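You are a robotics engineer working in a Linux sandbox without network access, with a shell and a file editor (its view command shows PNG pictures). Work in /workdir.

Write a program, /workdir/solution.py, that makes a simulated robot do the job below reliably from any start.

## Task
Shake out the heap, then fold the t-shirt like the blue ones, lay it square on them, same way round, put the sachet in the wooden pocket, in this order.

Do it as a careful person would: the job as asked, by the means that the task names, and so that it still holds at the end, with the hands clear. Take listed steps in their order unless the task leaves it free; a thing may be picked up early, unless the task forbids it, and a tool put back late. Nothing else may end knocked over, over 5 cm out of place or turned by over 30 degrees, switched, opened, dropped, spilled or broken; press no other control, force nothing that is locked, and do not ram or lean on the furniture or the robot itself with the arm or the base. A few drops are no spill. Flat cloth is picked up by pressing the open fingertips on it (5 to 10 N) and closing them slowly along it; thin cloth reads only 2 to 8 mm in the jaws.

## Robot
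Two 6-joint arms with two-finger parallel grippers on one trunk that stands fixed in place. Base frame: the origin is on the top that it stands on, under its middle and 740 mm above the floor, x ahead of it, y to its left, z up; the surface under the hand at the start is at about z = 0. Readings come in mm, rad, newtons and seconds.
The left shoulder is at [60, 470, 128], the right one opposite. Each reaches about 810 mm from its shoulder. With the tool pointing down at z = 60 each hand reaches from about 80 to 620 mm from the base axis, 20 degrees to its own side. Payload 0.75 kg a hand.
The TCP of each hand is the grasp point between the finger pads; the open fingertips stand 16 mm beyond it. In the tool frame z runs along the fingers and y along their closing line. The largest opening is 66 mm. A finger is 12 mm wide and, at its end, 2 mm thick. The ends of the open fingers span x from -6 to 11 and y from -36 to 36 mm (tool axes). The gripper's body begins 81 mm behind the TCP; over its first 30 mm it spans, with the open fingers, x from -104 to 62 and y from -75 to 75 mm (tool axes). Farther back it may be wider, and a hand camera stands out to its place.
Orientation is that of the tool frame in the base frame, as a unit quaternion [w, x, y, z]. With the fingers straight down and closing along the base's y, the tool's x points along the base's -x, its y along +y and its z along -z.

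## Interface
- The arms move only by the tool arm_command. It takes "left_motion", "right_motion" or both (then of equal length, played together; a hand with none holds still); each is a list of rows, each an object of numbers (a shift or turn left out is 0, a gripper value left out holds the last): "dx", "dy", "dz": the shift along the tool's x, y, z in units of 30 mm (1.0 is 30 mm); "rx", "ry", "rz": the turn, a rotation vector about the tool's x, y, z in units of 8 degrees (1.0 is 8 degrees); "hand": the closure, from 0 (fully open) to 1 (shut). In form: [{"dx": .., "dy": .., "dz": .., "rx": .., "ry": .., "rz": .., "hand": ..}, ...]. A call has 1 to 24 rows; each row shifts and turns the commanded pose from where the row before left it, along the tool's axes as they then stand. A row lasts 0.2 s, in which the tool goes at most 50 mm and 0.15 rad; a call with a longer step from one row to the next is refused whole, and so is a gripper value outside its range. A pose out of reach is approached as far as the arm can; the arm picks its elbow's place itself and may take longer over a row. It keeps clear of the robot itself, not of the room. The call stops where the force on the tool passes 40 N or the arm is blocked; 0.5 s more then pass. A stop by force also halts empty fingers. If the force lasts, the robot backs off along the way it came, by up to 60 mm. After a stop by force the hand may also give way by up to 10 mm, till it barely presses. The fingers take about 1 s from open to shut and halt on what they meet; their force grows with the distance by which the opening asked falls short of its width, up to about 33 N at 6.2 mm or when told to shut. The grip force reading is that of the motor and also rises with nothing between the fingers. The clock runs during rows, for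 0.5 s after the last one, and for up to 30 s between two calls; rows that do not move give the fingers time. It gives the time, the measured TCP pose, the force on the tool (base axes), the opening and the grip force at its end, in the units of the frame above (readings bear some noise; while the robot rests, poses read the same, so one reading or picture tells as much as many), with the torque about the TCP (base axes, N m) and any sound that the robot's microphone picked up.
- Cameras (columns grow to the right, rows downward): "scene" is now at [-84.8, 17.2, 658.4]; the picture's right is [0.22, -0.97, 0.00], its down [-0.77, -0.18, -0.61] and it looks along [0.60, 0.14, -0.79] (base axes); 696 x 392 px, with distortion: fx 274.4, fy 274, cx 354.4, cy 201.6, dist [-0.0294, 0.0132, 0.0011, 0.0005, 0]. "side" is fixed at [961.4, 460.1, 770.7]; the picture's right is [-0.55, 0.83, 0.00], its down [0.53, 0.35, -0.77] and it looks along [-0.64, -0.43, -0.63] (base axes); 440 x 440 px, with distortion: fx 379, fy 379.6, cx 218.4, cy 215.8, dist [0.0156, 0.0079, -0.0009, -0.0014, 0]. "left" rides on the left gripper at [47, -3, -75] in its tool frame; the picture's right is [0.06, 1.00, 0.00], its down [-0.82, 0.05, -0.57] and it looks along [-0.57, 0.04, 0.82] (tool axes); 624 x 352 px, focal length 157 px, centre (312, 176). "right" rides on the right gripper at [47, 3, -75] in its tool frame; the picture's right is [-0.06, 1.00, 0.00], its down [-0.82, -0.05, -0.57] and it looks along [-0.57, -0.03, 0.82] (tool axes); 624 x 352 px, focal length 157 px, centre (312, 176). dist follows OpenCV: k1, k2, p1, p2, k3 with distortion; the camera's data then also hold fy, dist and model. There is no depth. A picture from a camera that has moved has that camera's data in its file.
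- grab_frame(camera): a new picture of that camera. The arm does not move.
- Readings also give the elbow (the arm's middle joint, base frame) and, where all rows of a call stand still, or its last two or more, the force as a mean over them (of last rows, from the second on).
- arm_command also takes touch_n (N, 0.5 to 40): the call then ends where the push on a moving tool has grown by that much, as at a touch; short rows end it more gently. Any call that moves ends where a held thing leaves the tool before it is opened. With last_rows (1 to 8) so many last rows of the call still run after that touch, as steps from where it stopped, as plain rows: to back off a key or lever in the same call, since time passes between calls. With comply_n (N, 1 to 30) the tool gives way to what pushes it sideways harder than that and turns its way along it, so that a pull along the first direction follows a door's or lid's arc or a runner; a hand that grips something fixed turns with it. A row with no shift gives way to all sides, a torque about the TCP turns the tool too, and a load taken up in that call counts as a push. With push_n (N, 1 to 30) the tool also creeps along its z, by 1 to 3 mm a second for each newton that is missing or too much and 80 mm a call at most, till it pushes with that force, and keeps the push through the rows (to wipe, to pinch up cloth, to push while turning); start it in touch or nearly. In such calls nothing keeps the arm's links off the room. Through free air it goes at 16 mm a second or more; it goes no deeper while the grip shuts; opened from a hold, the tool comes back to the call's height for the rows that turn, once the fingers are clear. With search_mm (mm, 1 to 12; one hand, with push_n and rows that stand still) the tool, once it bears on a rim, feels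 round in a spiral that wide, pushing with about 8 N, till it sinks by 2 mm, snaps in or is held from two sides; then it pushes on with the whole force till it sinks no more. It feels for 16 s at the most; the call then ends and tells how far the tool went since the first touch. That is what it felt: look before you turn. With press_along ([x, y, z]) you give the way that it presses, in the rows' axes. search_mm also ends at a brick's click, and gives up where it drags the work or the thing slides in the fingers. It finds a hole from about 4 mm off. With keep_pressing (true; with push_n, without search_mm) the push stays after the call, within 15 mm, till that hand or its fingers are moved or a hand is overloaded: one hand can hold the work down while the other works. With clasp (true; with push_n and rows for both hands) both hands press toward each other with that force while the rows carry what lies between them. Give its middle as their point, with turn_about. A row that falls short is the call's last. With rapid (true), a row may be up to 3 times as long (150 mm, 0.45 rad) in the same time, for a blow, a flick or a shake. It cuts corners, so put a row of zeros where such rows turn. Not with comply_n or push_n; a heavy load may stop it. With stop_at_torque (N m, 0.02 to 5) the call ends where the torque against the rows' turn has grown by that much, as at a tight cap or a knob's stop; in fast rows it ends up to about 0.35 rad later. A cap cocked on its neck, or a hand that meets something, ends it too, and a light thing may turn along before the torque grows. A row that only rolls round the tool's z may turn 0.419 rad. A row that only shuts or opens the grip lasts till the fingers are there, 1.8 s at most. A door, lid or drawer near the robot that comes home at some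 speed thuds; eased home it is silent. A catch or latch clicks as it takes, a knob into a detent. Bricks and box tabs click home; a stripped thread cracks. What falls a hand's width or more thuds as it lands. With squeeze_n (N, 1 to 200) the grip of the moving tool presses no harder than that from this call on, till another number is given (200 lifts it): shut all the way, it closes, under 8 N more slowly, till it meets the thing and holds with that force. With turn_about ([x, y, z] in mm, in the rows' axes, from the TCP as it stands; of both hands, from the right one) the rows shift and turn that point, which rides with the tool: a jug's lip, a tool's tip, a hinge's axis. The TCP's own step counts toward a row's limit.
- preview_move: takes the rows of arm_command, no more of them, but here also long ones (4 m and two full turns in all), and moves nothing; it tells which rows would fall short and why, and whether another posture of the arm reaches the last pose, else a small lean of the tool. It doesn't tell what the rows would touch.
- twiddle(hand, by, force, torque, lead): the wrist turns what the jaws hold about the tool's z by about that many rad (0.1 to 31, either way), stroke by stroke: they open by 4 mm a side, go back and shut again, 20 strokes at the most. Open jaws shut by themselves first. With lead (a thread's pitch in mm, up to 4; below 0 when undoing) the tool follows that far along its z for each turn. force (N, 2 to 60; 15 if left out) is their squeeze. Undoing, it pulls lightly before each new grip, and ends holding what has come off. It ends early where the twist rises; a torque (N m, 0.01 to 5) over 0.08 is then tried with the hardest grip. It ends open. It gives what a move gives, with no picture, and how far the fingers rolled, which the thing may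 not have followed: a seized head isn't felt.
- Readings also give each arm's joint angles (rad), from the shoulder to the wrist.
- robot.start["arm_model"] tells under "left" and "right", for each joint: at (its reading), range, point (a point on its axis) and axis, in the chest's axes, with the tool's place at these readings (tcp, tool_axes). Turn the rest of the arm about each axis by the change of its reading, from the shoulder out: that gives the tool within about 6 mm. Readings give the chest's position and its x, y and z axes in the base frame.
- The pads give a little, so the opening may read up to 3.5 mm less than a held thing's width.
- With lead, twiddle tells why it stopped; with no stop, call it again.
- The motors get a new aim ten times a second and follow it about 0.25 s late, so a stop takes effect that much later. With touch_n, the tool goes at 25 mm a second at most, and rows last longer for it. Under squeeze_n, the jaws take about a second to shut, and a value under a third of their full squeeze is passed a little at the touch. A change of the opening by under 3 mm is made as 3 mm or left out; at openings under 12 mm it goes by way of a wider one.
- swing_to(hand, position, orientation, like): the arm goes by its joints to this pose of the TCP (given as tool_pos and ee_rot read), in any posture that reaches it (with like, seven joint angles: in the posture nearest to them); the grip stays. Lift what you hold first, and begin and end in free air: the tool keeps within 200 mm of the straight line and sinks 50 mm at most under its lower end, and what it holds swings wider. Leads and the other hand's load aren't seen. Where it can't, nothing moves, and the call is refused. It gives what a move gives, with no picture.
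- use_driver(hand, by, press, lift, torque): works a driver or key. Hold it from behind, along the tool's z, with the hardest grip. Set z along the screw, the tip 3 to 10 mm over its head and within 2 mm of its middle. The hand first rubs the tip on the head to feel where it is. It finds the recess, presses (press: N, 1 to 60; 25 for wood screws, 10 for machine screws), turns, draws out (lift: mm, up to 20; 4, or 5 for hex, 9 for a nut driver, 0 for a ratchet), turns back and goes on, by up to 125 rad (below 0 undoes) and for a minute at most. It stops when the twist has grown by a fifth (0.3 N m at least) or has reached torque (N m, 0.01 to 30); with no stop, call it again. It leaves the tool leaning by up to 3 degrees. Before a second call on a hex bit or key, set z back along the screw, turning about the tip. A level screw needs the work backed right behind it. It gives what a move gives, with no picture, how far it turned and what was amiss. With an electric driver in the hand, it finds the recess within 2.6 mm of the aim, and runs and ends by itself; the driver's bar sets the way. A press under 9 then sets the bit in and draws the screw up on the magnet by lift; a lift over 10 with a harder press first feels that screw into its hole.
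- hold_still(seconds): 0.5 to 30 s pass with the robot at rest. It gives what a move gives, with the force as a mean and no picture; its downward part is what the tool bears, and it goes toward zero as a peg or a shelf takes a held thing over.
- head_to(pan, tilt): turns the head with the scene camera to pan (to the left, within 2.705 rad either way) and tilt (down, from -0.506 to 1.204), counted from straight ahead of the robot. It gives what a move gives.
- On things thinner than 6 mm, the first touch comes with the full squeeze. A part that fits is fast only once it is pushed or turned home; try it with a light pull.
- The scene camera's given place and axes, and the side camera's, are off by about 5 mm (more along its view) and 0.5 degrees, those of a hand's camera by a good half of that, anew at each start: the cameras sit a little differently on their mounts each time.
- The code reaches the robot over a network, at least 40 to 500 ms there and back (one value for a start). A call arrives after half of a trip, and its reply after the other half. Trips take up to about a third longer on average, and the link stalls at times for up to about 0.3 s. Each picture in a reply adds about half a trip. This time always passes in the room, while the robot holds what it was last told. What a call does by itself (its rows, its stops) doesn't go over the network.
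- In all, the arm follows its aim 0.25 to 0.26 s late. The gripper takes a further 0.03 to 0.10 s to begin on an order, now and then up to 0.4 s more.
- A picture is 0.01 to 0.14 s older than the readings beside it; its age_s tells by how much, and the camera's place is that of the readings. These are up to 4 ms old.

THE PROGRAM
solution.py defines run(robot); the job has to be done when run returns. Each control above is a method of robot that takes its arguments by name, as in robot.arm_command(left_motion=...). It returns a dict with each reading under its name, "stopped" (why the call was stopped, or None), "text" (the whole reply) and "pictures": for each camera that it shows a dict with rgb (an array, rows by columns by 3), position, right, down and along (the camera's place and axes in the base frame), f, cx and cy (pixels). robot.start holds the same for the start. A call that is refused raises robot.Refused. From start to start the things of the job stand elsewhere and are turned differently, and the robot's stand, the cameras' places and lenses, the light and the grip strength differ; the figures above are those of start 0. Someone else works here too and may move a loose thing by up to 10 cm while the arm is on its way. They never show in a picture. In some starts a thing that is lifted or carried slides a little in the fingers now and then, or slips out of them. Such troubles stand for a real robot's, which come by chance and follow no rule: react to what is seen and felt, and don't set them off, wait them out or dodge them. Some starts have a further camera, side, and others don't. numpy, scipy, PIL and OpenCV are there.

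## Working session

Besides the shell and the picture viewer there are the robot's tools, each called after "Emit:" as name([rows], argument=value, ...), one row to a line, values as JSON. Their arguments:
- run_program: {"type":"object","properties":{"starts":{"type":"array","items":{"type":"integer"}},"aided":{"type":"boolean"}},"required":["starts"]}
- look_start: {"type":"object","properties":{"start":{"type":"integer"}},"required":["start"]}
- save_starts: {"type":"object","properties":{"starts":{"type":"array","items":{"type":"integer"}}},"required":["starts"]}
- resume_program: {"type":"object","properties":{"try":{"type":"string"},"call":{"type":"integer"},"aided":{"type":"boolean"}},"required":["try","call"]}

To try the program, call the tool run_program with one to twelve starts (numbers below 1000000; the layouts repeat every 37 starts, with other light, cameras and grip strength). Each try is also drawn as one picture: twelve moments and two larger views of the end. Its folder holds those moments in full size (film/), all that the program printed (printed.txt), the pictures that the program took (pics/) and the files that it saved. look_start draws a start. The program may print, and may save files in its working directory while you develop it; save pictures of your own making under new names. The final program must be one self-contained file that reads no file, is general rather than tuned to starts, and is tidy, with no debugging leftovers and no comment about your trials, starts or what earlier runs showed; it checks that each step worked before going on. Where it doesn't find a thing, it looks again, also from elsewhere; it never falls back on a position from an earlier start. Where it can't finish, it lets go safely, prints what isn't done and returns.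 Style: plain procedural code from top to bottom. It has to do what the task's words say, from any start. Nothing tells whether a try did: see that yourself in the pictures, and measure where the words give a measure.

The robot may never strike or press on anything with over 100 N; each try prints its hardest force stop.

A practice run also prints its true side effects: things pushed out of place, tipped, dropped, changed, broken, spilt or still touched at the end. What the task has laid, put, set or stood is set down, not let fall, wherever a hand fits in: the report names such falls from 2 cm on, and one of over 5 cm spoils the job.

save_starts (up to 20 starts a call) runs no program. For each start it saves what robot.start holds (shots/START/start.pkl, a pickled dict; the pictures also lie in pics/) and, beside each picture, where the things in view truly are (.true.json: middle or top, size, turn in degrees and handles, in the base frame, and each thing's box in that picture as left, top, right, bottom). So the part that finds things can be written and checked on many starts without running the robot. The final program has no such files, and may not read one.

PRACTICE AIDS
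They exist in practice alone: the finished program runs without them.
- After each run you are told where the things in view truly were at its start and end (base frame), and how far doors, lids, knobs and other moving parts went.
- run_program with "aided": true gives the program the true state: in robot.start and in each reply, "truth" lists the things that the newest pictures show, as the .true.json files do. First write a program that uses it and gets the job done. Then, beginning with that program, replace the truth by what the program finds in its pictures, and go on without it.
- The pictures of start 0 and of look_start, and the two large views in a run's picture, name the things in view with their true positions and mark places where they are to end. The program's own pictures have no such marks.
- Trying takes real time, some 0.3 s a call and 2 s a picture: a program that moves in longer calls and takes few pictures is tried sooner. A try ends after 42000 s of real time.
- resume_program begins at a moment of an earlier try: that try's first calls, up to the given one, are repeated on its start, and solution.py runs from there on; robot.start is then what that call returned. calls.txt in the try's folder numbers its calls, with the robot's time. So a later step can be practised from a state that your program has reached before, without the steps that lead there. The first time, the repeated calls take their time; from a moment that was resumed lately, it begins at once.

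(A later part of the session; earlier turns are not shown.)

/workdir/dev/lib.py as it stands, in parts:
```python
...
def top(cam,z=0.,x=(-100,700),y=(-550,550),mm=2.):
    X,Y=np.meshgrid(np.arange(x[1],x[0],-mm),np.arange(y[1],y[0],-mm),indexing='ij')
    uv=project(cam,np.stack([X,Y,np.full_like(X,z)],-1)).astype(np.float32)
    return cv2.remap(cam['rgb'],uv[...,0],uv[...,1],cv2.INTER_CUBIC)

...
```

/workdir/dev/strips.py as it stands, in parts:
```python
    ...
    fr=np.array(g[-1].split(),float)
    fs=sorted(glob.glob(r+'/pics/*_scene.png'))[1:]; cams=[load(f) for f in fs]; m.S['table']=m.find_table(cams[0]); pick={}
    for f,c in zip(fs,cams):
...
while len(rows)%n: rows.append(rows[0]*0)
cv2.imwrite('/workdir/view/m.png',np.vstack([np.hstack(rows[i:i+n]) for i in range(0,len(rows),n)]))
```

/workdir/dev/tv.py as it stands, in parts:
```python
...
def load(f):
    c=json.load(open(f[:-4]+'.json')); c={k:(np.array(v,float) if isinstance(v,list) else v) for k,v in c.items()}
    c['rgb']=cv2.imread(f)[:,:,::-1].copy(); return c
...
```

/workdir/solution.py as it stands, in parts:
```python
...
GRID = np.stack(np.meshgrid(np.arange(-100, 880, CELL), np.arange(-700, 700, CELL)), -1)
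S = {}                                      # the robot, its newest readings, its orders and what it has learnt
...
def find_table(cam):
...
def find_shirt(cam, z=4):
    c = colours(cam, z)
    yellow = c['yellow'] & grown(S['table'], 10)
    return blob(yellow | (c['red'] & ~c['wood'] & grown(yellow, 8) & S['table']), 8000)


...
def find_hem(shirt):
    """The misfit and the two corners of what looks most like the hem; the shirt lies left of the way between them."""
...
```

View /workdir/view/a.png

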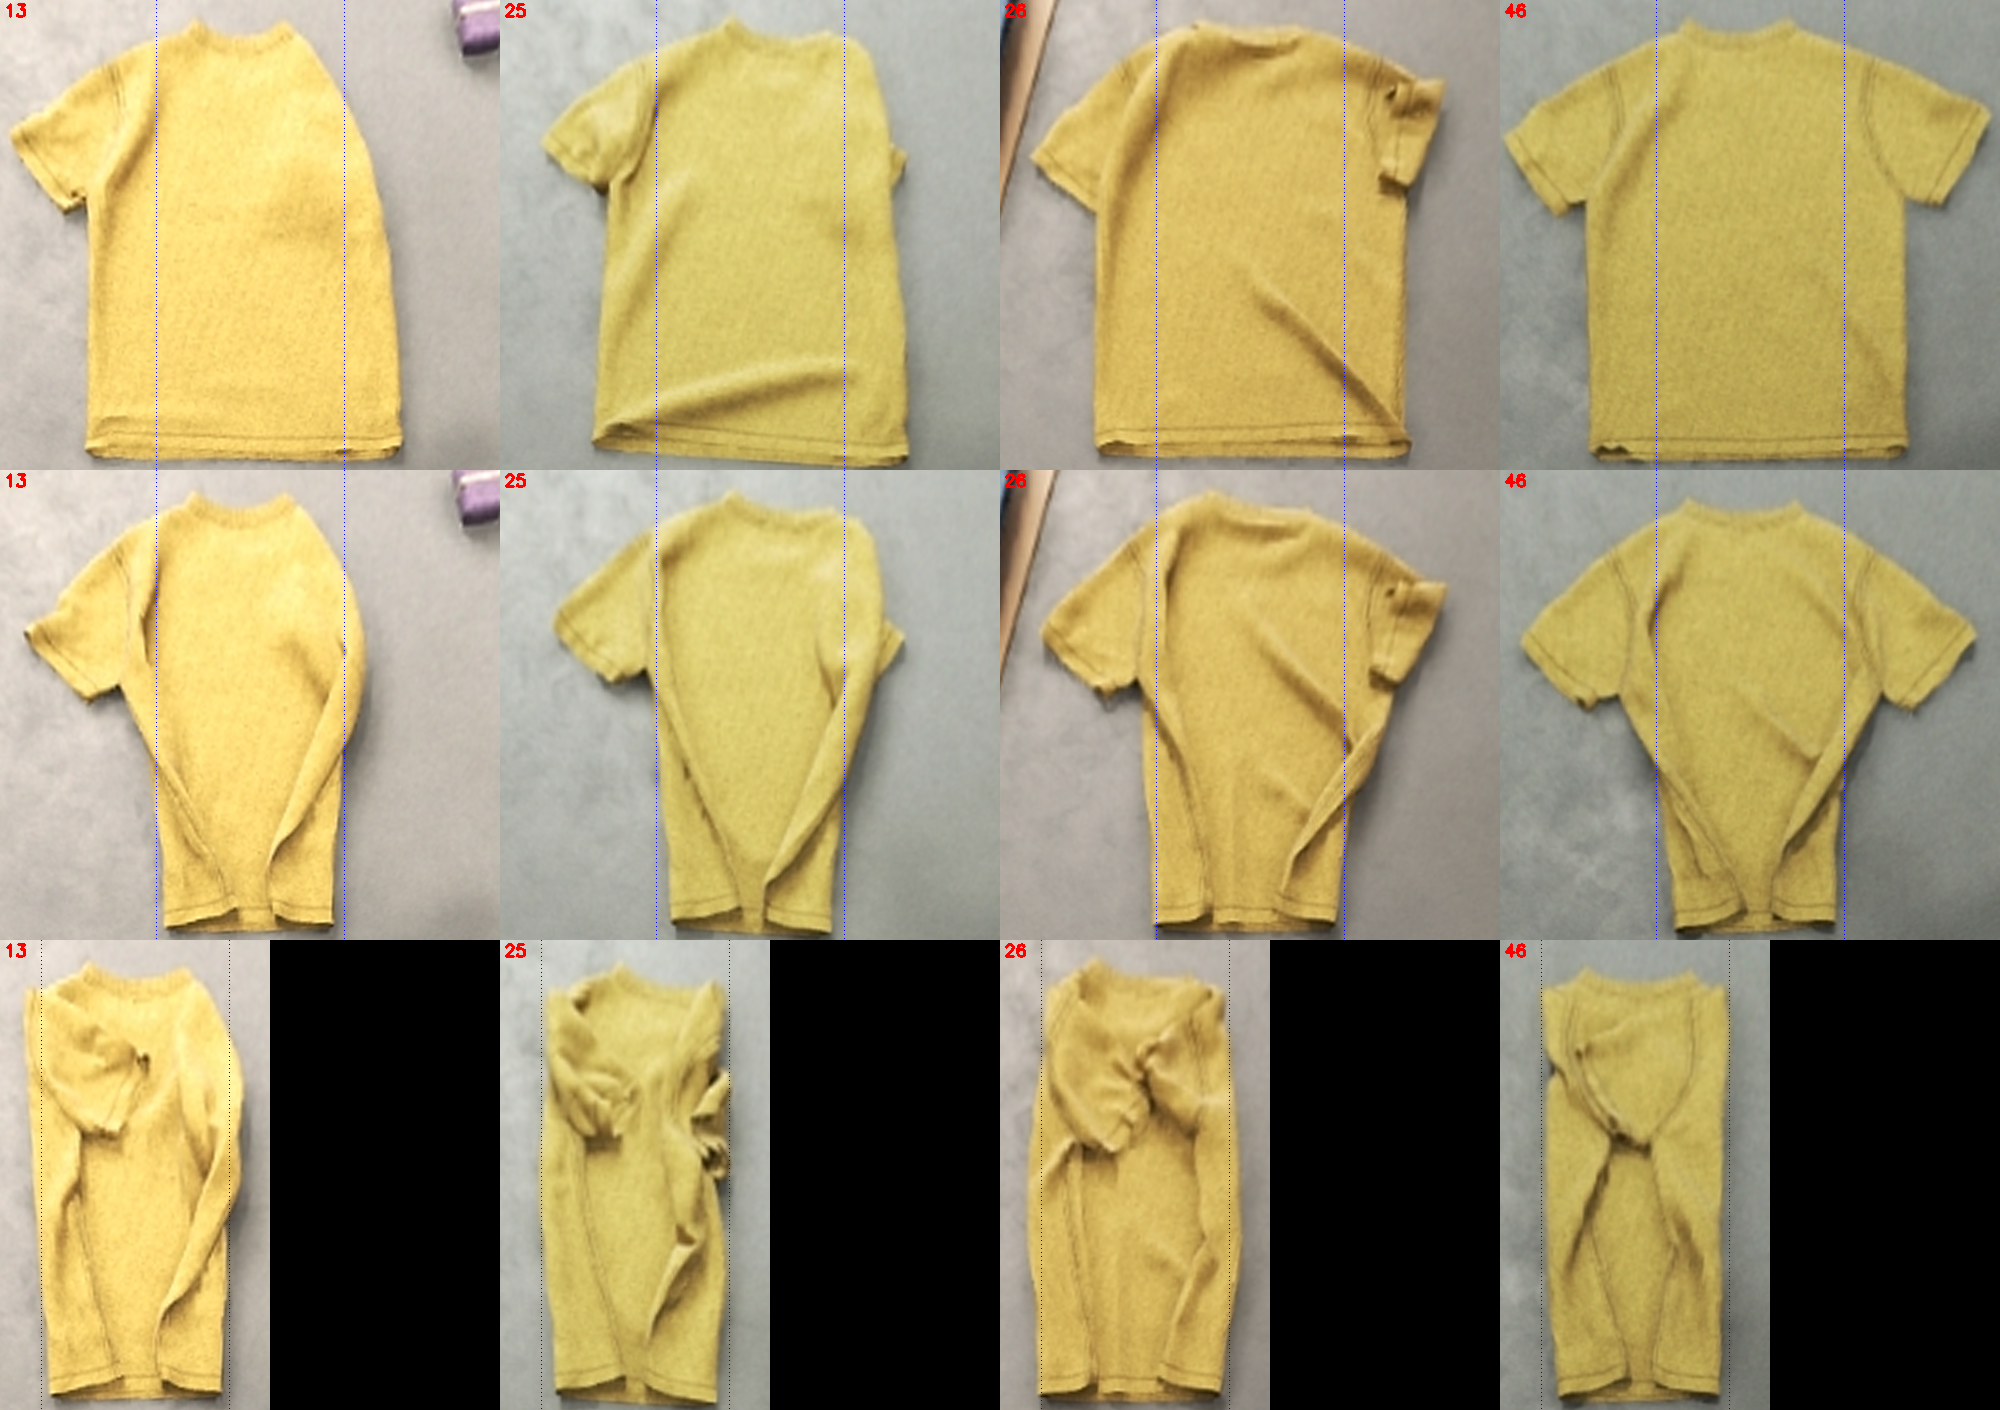

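View /workdir/view/b.png

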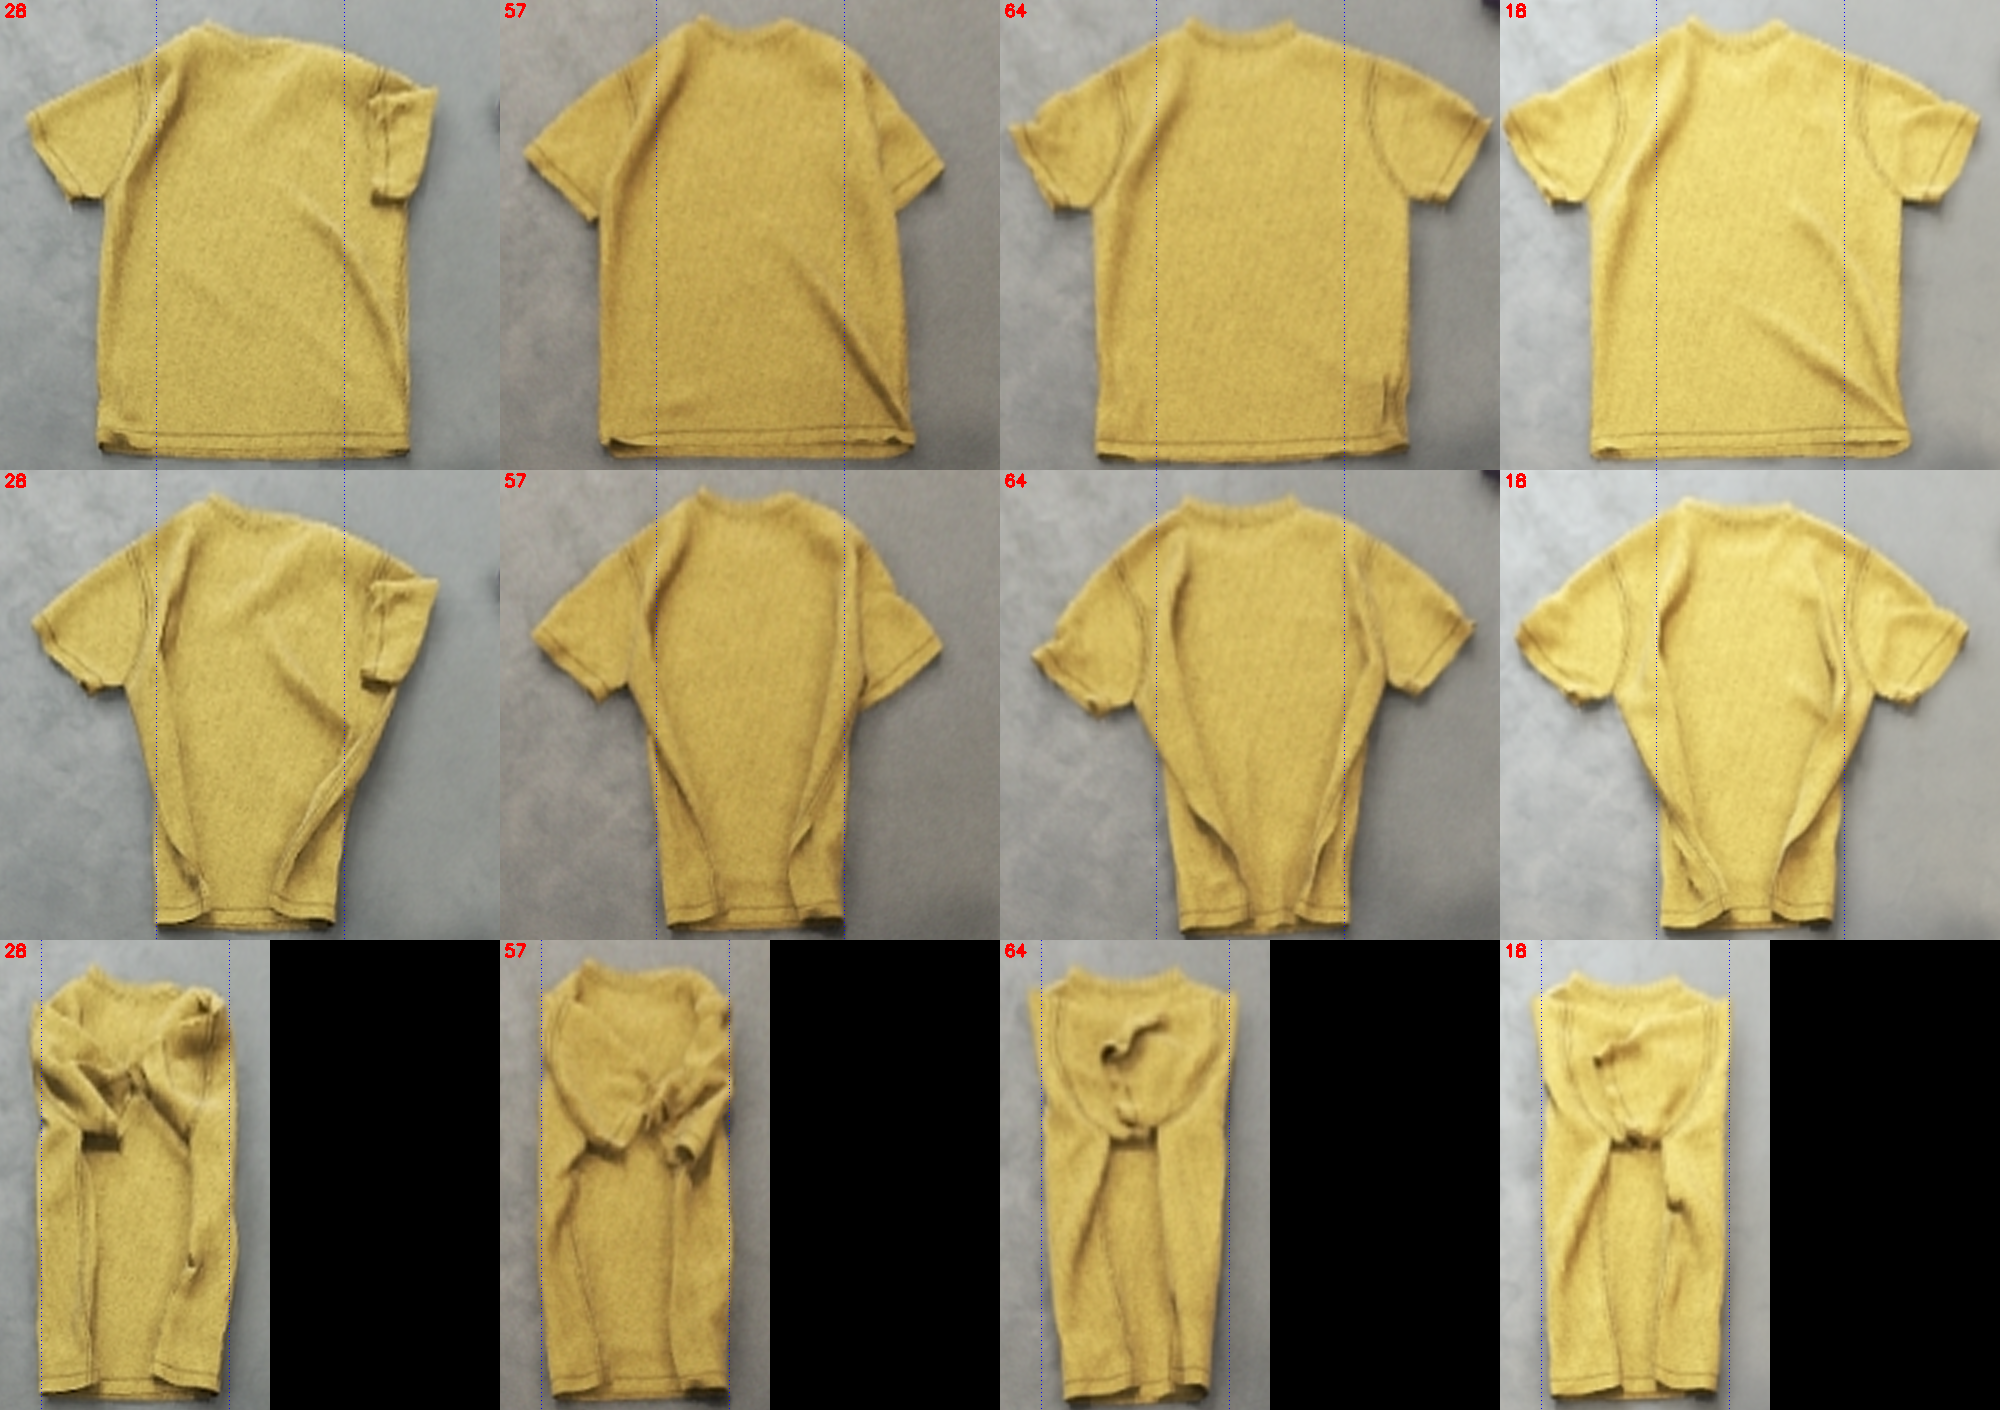

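```bash
cd /workdir && for r in runs/018_* runs/014_* runs/013_*; do echo "== $r"; grep -E "shake out|place \[" $r/log.txt | cut -c1-150; done
```

```text
== runs/018_start13
== 3.6 shake out None hem inf area 30600.0 print False
   place [165. -55.] room 70
== 32.1 shake out spread hem 1.7 area 108624.0 print True
   place [120. -55.] room 59
== 60.2 shake out hem hem 1.9 area 129048.0 print False
== runs/018_start18
== 3.6 shake out None hem 20.9 area 30668.0 print False
   place [165. -55.] room 94
== 34.2 shake out spread hem 2.0 area 99340.0 print False
   place [120. -55.] room 63
== 60.4 shake out hem hem 1.5 area 144928.0 print False
== runs/018_start25
== 3.5 shake out None hem inf area 30628.0 print False
   place [165. -55.] room 62
== 45.6 shake out spread hem 1.9 area 99820.0 print False
   place [120.  -5.] room 26
== 67.9 shake out hem hem 2.0 area 127984.0 print False
== runs/018_start26
== 2.9 shake out None hem 18.8 area 30396.0 print False
   place [165. -55.] room 52
== 26.6 shake out spread hem 1.8 area 104688.0 print False
   place [120. -85.] room 26
== 47.8 shake out hem hem 1.9 area 137800.0 print False
== runs/018_start28
== 3.5 shake out None hem 10.9 area 31572.0 print False
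== 14.7 shake out None hem 8.5 area 31048.0 print False
== 30.9 shake out None hem 10.8 area 34696.0 print False
   place [165. -55.] room 63
== 57.6 shake out spread hem 2.2 area 91924.0 print False
   place [120. -50.] room 24
== 90.6 shake out hem hem 1.8 area 136068.0 print False
== runs/018_start3
== 3.2 shake out None hem 9.1 area 31708.0 print False
   place [165. -55.] room 44
== 26.8 shake out spread hem 1.6 area 108848.0 print False
   place [120. -55.] room 32
== 48.7 shake out hem hem 2.3 area 141336.0 print False
== runs/018_start34
== 2.9 shake out None hem 9.6 area 31504.0 print False
   place [165. -55.] room 43
== 26.4 shake out spread hem 1.5 area 102588.0 print False
   place [120. -95.] room 27
== 49.3 shake out hem hem 1.1 area 146836.0 print False
== runs/018_start36
== 3.3 shake out None hem 11.4 area 29260.0 print False
   place [165. -55.] room 75
== 34.0 shake out spread hem 1.7 area 104856.0 print True
   place [120. -55.] room 26
== 57.0 shake out hem hem 1.7 area 141840.0 print False
== runs/018_start46
== 3.4 shake out None hem 9.1 area 32188.0 print False
   place [165. -55.] room 81
== 33.6 shake out spread hem 1.7 area 102964.0 print False
   place [120. -30.] room 26
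== 60.6 shake out hem hem 2.1 area 149808.0 print False
== runs/018_start54
== 3.4 shake out None hem 12.7 area 31020.0 print False
   place [165. -55.] room 90
== 29.5 shake out spread hem 1.4 area 103876.0 print True
   place [120. -55.] room 42
== 54.5 shake out hem hem 2.2 area 152160.0 print False
== runs/018_start57
== 3.0 shake out None hem 10.1 area 31812.0 print False
   place [165. -55.] room 91
== 33.5 shake out spread hem 2.0 area 105120.0 print False
   place [120. -55.] room 43
== 55.1 shake out hem hem 2.7 area 135976.0 print False
== runs/018_start64
== 3.3 shake out None hem 9.1 area 32848.0 print False
   place [165. -55.] room 106
== 29.2 shake out spread hem 1.7 area 104880.0 print True
   place [120. -55.] room 109
== 52.2 shake out hem hem 1.2 area 149220.0 print False
== runs/014_start17
place [165. -55.] clear 93
place [120. -55.] clear 44
place [120. -55.] clear 43
place [120. -55.] clear 44
== runs/014_start20
place [165. -55.] clear 87
place [120. -55.] clear 35
== runs/014_start21
place [165. -55.] clear 93
place [120. -55.] clear 26
== runs/014_start27
place [165. -55.] clear 101
place [120. -55.] clear 108
== runs/014_start32
place [165. -55.] clear 114
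place [120. -55.] clear 84
== runs/014_start4
place [165. -55.] clear 67
place [120. -55.] clear 32
== runs/014_start5
place [165. -55.] clear 83
place [120. -55.] clear 27
== runs/014_start6
place [165. -55.] clear 36
place [ 95. -55.] clear 21
== runs/013_start17
place [165. -55.] clear 93
place [165. -55.] clear 93
place [125. -55.] clear 43
== runs/013_start20
place [165. -55.] clear 87
place [125. -55.] clear 32
place [125. -55.] clear 32
== runs/013_start21
place [165. -55.] clear 93
place [125. -55.] clear 29
== runs/013_start27
place [165. -55.] clear 101
place [125. -55.] clear 104
place [125. -55.] clear 103
== runs/013_start32
place [165. -55.] clear 114
place [125. -55.] clear 83
== runs/013_start4
place [165. -55.] clear 67
place [125. -55.] clear 27
== runs/013_start5
place [165. -55.] clear 83
place [125. -55.] clear 28
place [125. -55.] clear 28
== runs/013_start6
place [165. -55.] clear 36
place [ 95. -55.] clear 21
```

```bash
cd /workdir && cat dev/tv.py; sed -n 1,60p runs/018_start13/log.txt | cut -c1-260
```

```text
"""tv.py [-s size] [-c cams] [-k last] runs... : one row per run; scene pictures as top views"""
import sys, glob, json, os, argparse, numpy as np, cv2
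sys.path.insert(0,'/workdir/dev')
from lib import *
def load(f):
    c=json.load(open(f[:-4]+'.json')); c={k:(np.array(v,float) if isinstance(v,list) else v) for k,v in c.items()}
    c['rgb']=cv2.imread(f)[:,:,::-1].copy(); return c
if __name__=='__main__':
    ap=argparse.ArgumentParser(); ap.add_argument('-s',type=int,default=330); ap.add_argument('-c',default='scene,side'); ap.add_argument('-k',default=':'); ap.add_argument('-o',default='view/m.png'); ap.add_argument('-w',type=int,default=99)
    ap.add_argument('-b',default='20,680,-420,420'); ap.add_argument('--raw',action='store_true'); ap.add_argument('runs',nargs='+'); a=ap.parse_args()
    b=list(map(float,a.b.split(','))); rows=[]
    for r in a.runs:
        fs=[f for f in sorted(glob.glob(f'{r}/pics/*.png')) if '/000_' not in f and f[:-4].split('_')[-1] in a.c.split(',')]
        fs=eval(f'fs[{a.k}]') if ':' in a.k else [fs[int(i)] for i in a.k.split(',') if -len(fs)<=int(i)<len(fs)]
        row=[]
        for f in fs:
            c=load(f); im=top(c,5,(b[0],b[1]),(b[2],b[3]),(b[1]-b[0])/a.s) if 'scene' in f and not a.raw and c['along'][2]<-0.7 else c['rgb']
            im=cv2.resize(im,(int(im.shape[1]*a.s/im.shape[0]),a.s),interpolation=cv2.INTER_AREA)[:,:,::-1].copy()
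            cv2.putText(im,r.rstrip('/').split('start')[-1]+':'+os.path.basename(f)[:3],(4,16),0,0.55,(0,0,255),2); row.append(im)
        for i in range(0,len(row),a.w): rows.append(np.hstack(row[i:i+a.w]))
    if len(rows)>4 and max(r.shape[1] for r in rows)<1000:
        W=max(r.shape[1] for r in rows); k=2000//W; rows=[np.pad(r,((0,0),(0,W-r.shape[1]),(0,0))) for r in rows]; rows=[np.hstack(rows[i:i+k]) for i in range(0,len(rows),k)]
    W=max(r.shape[1] for r in rows)
    cv2.imwrite(a.o,np.vstack([np.pad(r,((0,0),(0,W-r.shape[1]),(0,0))) for r in rows]))
layout 13 None
== 3.6 shake out None hem inf area 30600.0 print False
      truth {'centre': [457.0, 139.0, 32.0], 'corners': [[360.0, 187.0, 2.0], [523.0, 36.0, 3.0], [555.0, 83.0, 4.0], [414.0, 259.0, 8.0]], 'top_z': 111.0, 'own_corners': [[536.0, 140.0, 1.0], [463.0, 135.0, 1.0], [412.0, 240.0, 1.0], [508.0, 60.0, 1.0]], 'lie
   place [165. -55.] room 70
   lag {'left': array([ 2.2, -0.1,  8. ]), 'right': array([-0.7,  3. , 11.4])} F {'left': np.float64(1.2), 'right': np.float64(1.2)}
[down] t=13.6
    l tip=[427.1 228.5   9.7] err=[ 8.5 -4.4 19.2] F=[-1.4, 1.7, 16.4] w=36.0 g=0.0
    r tip=[511.6  43.1   0. ] err=[-0.1  5.2 12.3] F=[0.6, 2.5, 4.5] w=36.0 g=0.0
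[down] t=14.8
    r tip=[ 5.137e+02  4.590e+01 -2.000e-01] err=[ 2.   8.  23.9] F=[-1.0, 0.6, 7.7] w=36.0 g=0.4
[pinch] t=17.5
    l tip=[426.  224.4   9.6] err=[ 7.4 -8.5 18.7] F=[-0.1, -2.5, 15.7] w=3.0 g=25.4
    r tip=[ 5.142e+02  4.800e+01 -4.000e-01] err=[ 2.5 10.1 27.8] F=[-2.5, 0.0, 11.4] w=2.5 g=26.0
   frame [ 480.   -41.7 -177.1] width 316 cover 0.806
== 32.1 shake out spread hem 1.7 area 108624.0 print True
      truth {'centre': [278.0, -47.0, 9.0], 'corners': [[152.0, 168.0, 4.0], [152.0, -256.0, 18.0], [484.0, -198.0, 2.0], [475.0, 113.0, 13.0]], 'top_z': 39.0, 'own_corners': [[484.0, -198.0, 2.0], [475.0, 113.0, 13.0], [164.0, 163.0, 4.0], [176.0, -243.0, 17.
   place [120. -55.] room 59
   match left [  6. -10.] miss 0.03
   edge left [-7.   1.9]
   match right [ 0. -4.] miss 0.016
   edge right [-1.9 -6. ]
   lag {'left': array([ 2.2, -0.6,  7.3]), 'right': array([1.4, 4.1, 9.6])} F {'left': np.float64(1.3), 'right': np.float64(1.9)}
[down] t=38.8
    l tip=[472.7  87.3   4.4] err=[ 4.4 -1.9 15.7] F=[-0.8, 2.9, 17.5] w=26.0 g=0.1
    r tip=[ 475.9 -186.4    2.5] err=[ 2.1  6.6 13.8] F=[0.7, 0.0, 14.8] w=27.8 g=1.3
[pinch] t=41.4
    l tip=[463.2  85.8   5.4] err=[10.3 -3.2 16.6] F=[7.4, -3.1, 13.4] w=2.0 g=26.0
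    r tip=[ 468.5 -188.1    2.3] err=[ 9.6  5.2 13.7] F=[9.0, 3.3, 13.9] w=2.8 g=26.3
   frame [122.2 -41.2  -1.9] width 308 cover 0.976
== 60.2 shake out hem hem 1.9 area 129048.0 print False
      truth {'centre': [340.0, -43.0, 6.0], 'corners': [[132.0, 120.0, 11.0], [110.0, -193.0, 3.0], [548.0, -111.0, 2.0], [456.0, 173.0, 6.0]], 'top_z': 25.0, 'own_corners': [[115.0, -195.0, 11.0], [132.0, 120.0, 11.0], [458.0, 163.0, 4.0], [374.0, -148.0, 1.0
== 60.2 sides waist {'left': array([ 55., 157.]), 'right': array([ 55., 157.])}
      truth {'centre': [340.0, -43.0, 6.0], 'corners': [[132.0, 120.0, 11.0], [110.0, -193.0, 3.0], [548.0, -111.0, 2.0], [456.0, 173.0, 6.0]], 'top_z': 25.0, 'own_corners': [[115.0, -195.0, 11.0], [132.0, 120.0, 11.0], [458.0, 163.0, 4.0], [374.0, -148.0, 1.0
   match left [  4. -12.] miss 0.009
   edge left [0. 1.]
   match right [ 12. -10.] miss 0.02
   edge right [0. 0.]
   lag {'left': array([ 2.9, -1.2,  6.2]), 'right': array([1.5, 3.8, 7.8])} F {'left': np.float64(2.5), 'right': np.float64(2.3)}
[down] t=66.9
    l tip=[187.3  97.4   4. ] err=[ 4.5 -4.8 12.4] F=[1.2, 0.7, 17.6] w=23.2 g=0.0
    r tip=[ 184.7 -206.2    1.4] err=[ 2.7  5.6 10.3] F=[-2.3, -5.0, 26.6] w=25.2 g=2.1
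[pinch] t=69.4
    l tip=[186.8  87.7   4.8] err=[ 4.5 -1.6 13.2] F=[-1.7, 7.3, 15.2] w=2.2 g=26.2
    r tip=[ 185.  -198.5    0.9] err=[2.6 1.5 7.5] F=[-2.2, -6.2, 8.6] w=2.0 g=25.3
   fold left [ 55. 142.] [ 55. 142.] 36
   fold right [ 55. 141.] [ 55. 141.] 37
== 83.3 sides waist {'left': array([55., 81.]), 'right': array([55., 91.])}
      truth {'centre': [336.0, -47.0, 8.0], 'corners': [[120.0, 41.0, 10.0], [111.0, -128.0, 2.0], [546.0, -112.0, 2.0], [425.0, 162.0, 8.0]], 'top_z': 37.0, 'own_corners': [[128.0, -68.0, 9.0], [131.0, -26.0, 18.0], [433.0, 152.0, 10.0], [371.0, -146.0, 2.0]]
== 83.3 sides cuff {'left': array([276., 204.]), 'right': array([246., 127.])}
      truth {'centre': [336.0, -47.0, 8.0], 'corners': [[120.0, 41.0, 10.0], [111.0, -128.0, 2.0], [546.0, -112.0, 2.0], [425.0, 162.0, 8.0]], 'top_z': 37.0, 'own_corners': [[128.0, -68.0, 9.0], [131.0, -26.0, 18.0], [433.0, 152.0, 10.0], [371.0, -146.0, 2.0]]
   match left [ 8. -8.] miss 0.009
   edge left [-0.1 -3. ]
   match right [14. -6.] miss 0.011
   edge right [-0.1 -2. ]
   lag {'left': array([ 2.4, -0.2,  8.5]), 'right': array([ 2.6,  1.2, 10.2])} F {'left': np.float64(1.2), 'right': np.float64(3.1)}
[down] t=89.7
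    l tip=[412.4 137.4   2.1] err=[ 3.7 -1.5 13.2] F=[-1.0, 2.6, 16.3] w=27.0 g=0.1
    r tip=[ 379.  -177.1    3.3] err=[ 4.3  4.6 13.9] F=[0.4, -0.8, 10.5] w=27.0 g=0.1
[pinch] t=92.2
    l tip=[413.1 124.    2.9] err=[ 4.8 -0.5 14. ] F=[-3.8, 6.4, 12.3] w=2.5 g=25.9
```

```bash
cd /workdir && grep -A2 "on pile" runs/018_start46/log.txt | cut -c1-900; cat runs/018_start46/printed.txt | cut -c1-1200; python3 -c "
import json
for t in json.load(open('shots/9/pics/000_scene.true.json'))['things']: print(t)"
```

```text
== 178.6 on pile: near far left left right right [-19.   8.  -3.  19.  -2.  -6.]
      truth {'centre': [313.0, 215.0, 65.0], 'corners': [[200.0, 260.0, 51.0], [219.0, 113.0, 62.0], [418.0, 143.0, 57.0], [363.0, 318.0, 68.0]], 'top_z': 95.0, 'own_corners': [[227.0, 177.0, 67.0], [244.0, 207.0, 66.0], [326.0, 187.0, 66.0], [287.0, 260.0, 59.0]], 'lies_open': 0.25, 'neck': [219.0, 196.0, 78.0]}
       [{'centre': [429.0, -315.0, 11.0], 'yaw': 131.0, 'tilt': 0}, {'top': [117.0, 173.0, 8.0], 'yaw': 100.0}, {'centre': [289.0, 205.0, 39.0], 'yaw': 102.0, 'tilt': 0}, {'centre': [285.0, 203.0, 18.0], 'yaw': 101.0, 'tilt': 0}]
{'name': 'yellow t-shirt', 'centre': [424.0, 155.0, 32.0], 'corners': [[318.0, 175.0, 2.0], [516.0, 75.0, 3.0], [534.0, 129.0, 4.0], [350.0, 259.0, 8.0]], 'top_z': 111.0, 'own_corners': [[500.0, 178.0, 1.0], [432.0, 153.0, 1.0], [353.0, 240.0, 1.0], [495.0, 93.0, 1.0]], 'lies_open': 0.21, 'neck': [337.0, 158.0, 5.0], 'box': [321, 224, 399, 287]}
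{'name': 'sachet', 'centre': [429.0, -315.0, 11.0], 'size': [64.0, 42.0, 22.0], 'yaw': 131.0, 'tilt': 0, 'foot_top_z': [0.0, 22.0], 'box': [530, 289, 561, 312]}
{'name': 'wooden pocket', 'top': [252.0, 461.0, 8.0], 'size': [116.0, 68.0], 'yaw': 90.0}
{'name': 'folded blue t-shirt', 'centre': [430.0, 458.0, 39.0], 'size': [189.0, 229.0, 21.0], 'yaw': 91.0, 'tilt': 0, 'foot_top_z': [29.0, 50.0], 'box': [227, 196, 309, 255]}
{'name': 'linen board', 'centre': [381.0, 461.0, 13.0], 'size': [230.0, 340.0, 26.0], 'yaw': 90.0, 'tilt': 0, 'foot_top_z': [0.0, 26.0], 'box': [192, 209, 321, 303]}
{'name': 'folded blue t-shirt', 'centre': [428.0, 463.0, 18.0], 'size': [189.0, 229.0, 21.0], 'yaw': 89.0, 'tilt': 0, 'foot_top_z': [6.0, 30.0], 'box': [230, 209, 310, 258]}
```

```bash
cd /workdir && cat > dev/lays.py <<'E'
"""lays.py runs..: scene top views before / after each lay in the shake out"""
import sys,re,glob; sys.path.insert(0,'/workdir/dev'); sys.path.insert(0,'/workdir')
from tv import *
import solution as m
m.log=lambda *a:None
rows=[]
for r in sys.argv[1:]:
    fs=sorted(glob.glob(r+'/pics/*_scene.png'))[1:]; cams=[load(f) for f in fs]; m.S['table']=m.find_table(cams[0]); row=[]
    for f,c in zip(fs,cams):
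        sh=m.find_shirt(c)
        if sh is None: continue
        a=sh.sum()*4
        if a<70000 and not row: continue
        if row and (a<80000 or (m.find_hem(sh)[0]>6)): break
        im=top(c,5,(60,660),(-370,270),600/300)[:,:,::-1].copy(); cv2.putText(im,r[5:8]+':'+r.split('start')[-1]+f' {a//1000}',(4,16),0,0.55,(0,0,255),2); row.append(im)
    rows+=row
n=6
while len(rows)%n: rows.append(rows[0]*0)
cv2.imwrite('/workdir/view/m.png',np.vstack([np.hstack(rows[i:i+n]) for i in range(0,len(rows),n)]))
E
python3 dev/lays.py runs/018_*
```

```text
(no output)
```

View /workdir/view/m.png

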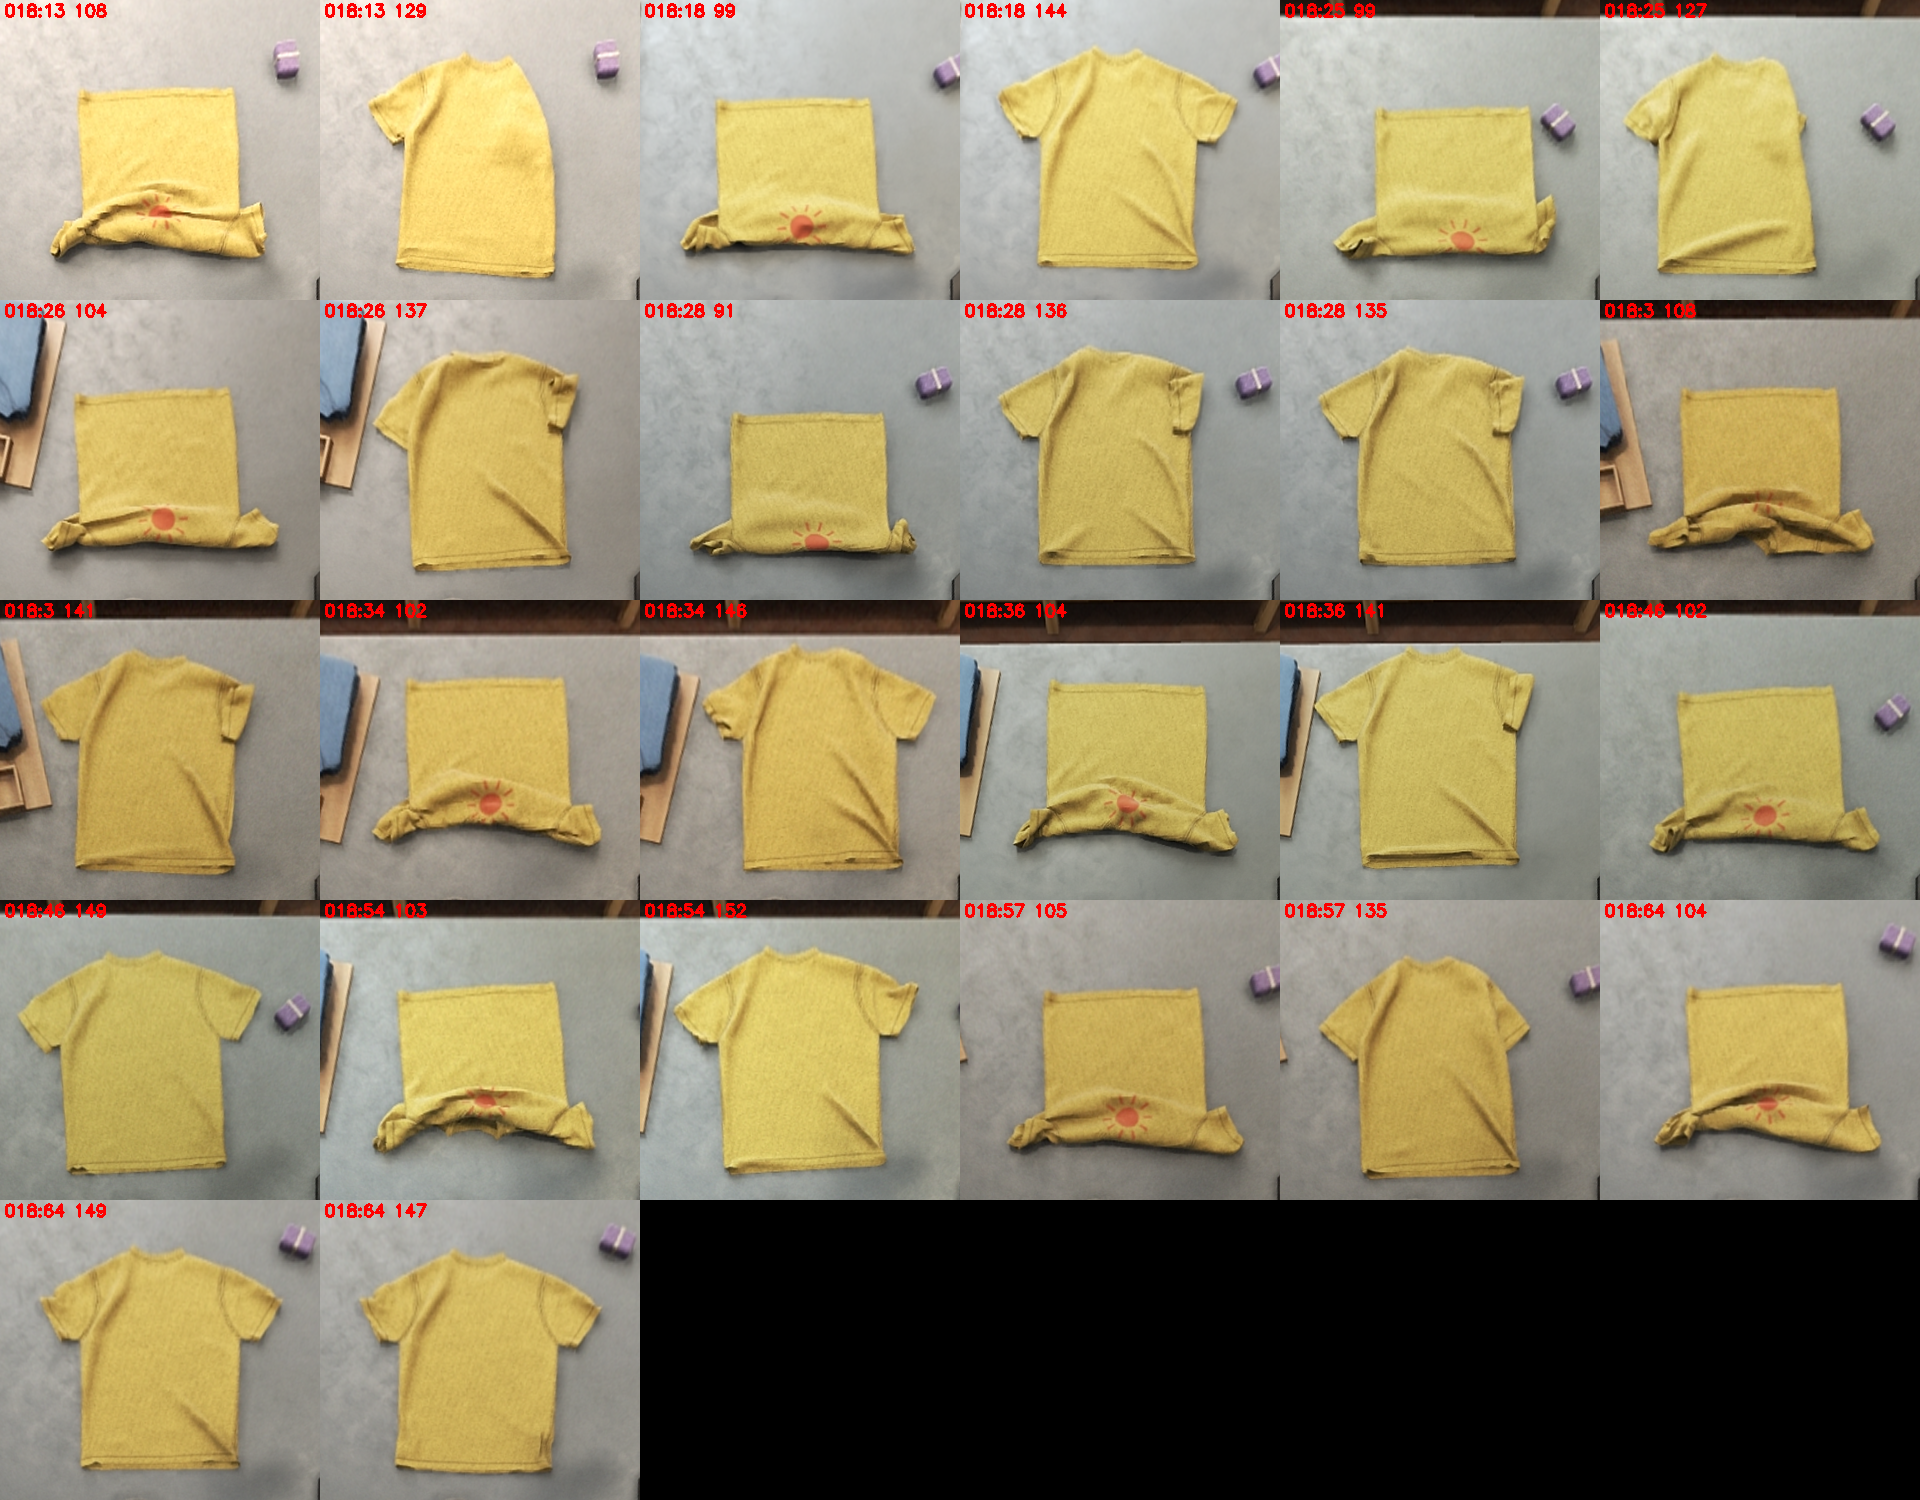

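```bash
cd /workdir && cat > dev/lays2.py <<'E'
import sys,re,glob; sys.path.insert(0,'/workdir/dev'); sys.path.insert(0,'/workdir')
from tv import *
import solution as m
m.log=lambda *a:None
rows=[]
for r in sys.argv[1:]:
    fs=sorted(glob.glob(r+'/pics/*_scene.png'))[1:]; cams=[load(f) for f in fs]
    cams=[c for c in cams if c['along'][2]<-0.7]
    m.S['table']=(m.GRID[...,0]<700); row=[]; last=0
    for c in cams:
        sh=m.find_shirt(c)
        if sh is None: continue
        a=sh.sum()*4; h=m.find_hem(sh)
        if a<115000 or h[0]>6 or abs(a-last)<1500: continue
        last=a
        im=top(c,5,(80,600),(-330,230),520/190)[:,:,::-1].copy(); cv2.putText(im,r[5:8]+':'+r.split('start')[-1]+f' {a//1000}',(4,14),0,0.45,(0,0,255),1); row.append(im)
    rows+=row
n=9
while len(rows)%n: rows.append(rows[0]*0)
cv2.imwrite('/workdir/view/m.png',np.vstack([np.hstack(rows[i:i+n]) for i in range(0,len(rows),n)]))
E
python3 dev/lays2.py runs/006_* runs/007_* runs/010_* runs/011_* runs/012_* runs/013_* runs/014_*; ls runs/012_start17 runs/014_start17; ls /workdir /workdir/src /workdir/dev
```

```text
runs/012_start17:
calls.txt
film
film.png
log.txt
pics
printed.txt
solution.py

runs/014_start17:
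calls.txt
film
film.png
log.txt
pics
printed.txt
solution.py
/workdir:
__pycache__
build.sh
dev
pics
runs
shots
solution.py
src
start0
view

/workdir/dev:
base2.py
base3.py
base4.py
chkp.py
cm.py
col.py
crop.py
dry.py
dry2.py
dry3.py
dry4.py
dry5.py
dry6.py
dry7.py
dryx.py
e1.py
e2.py
e3.py
eb.py
ex.py
exp1.py
fake.py
fin.py
job3.py
job4.py
job_s.py
layouts.py
lays.py
lays2.py
lib.py
mk.sh
mont.py
overview.py
pin.py
ps.py
run007.py
runner.py
seq.py
sheet.py
strips.py
t1.py
t10.py
t2.py
t3.py
t4.py
t5.py
t6.py
t7.py
t8.py
t9.py
task.py
task2.py
task3.py
task4.py
tv.py
vision.py
vision2.py
zoom.py

/workdir/src:
a_head.py
b_vision.py
c_steps.py
x_exp.py
z_dev.py
z_var.py
```

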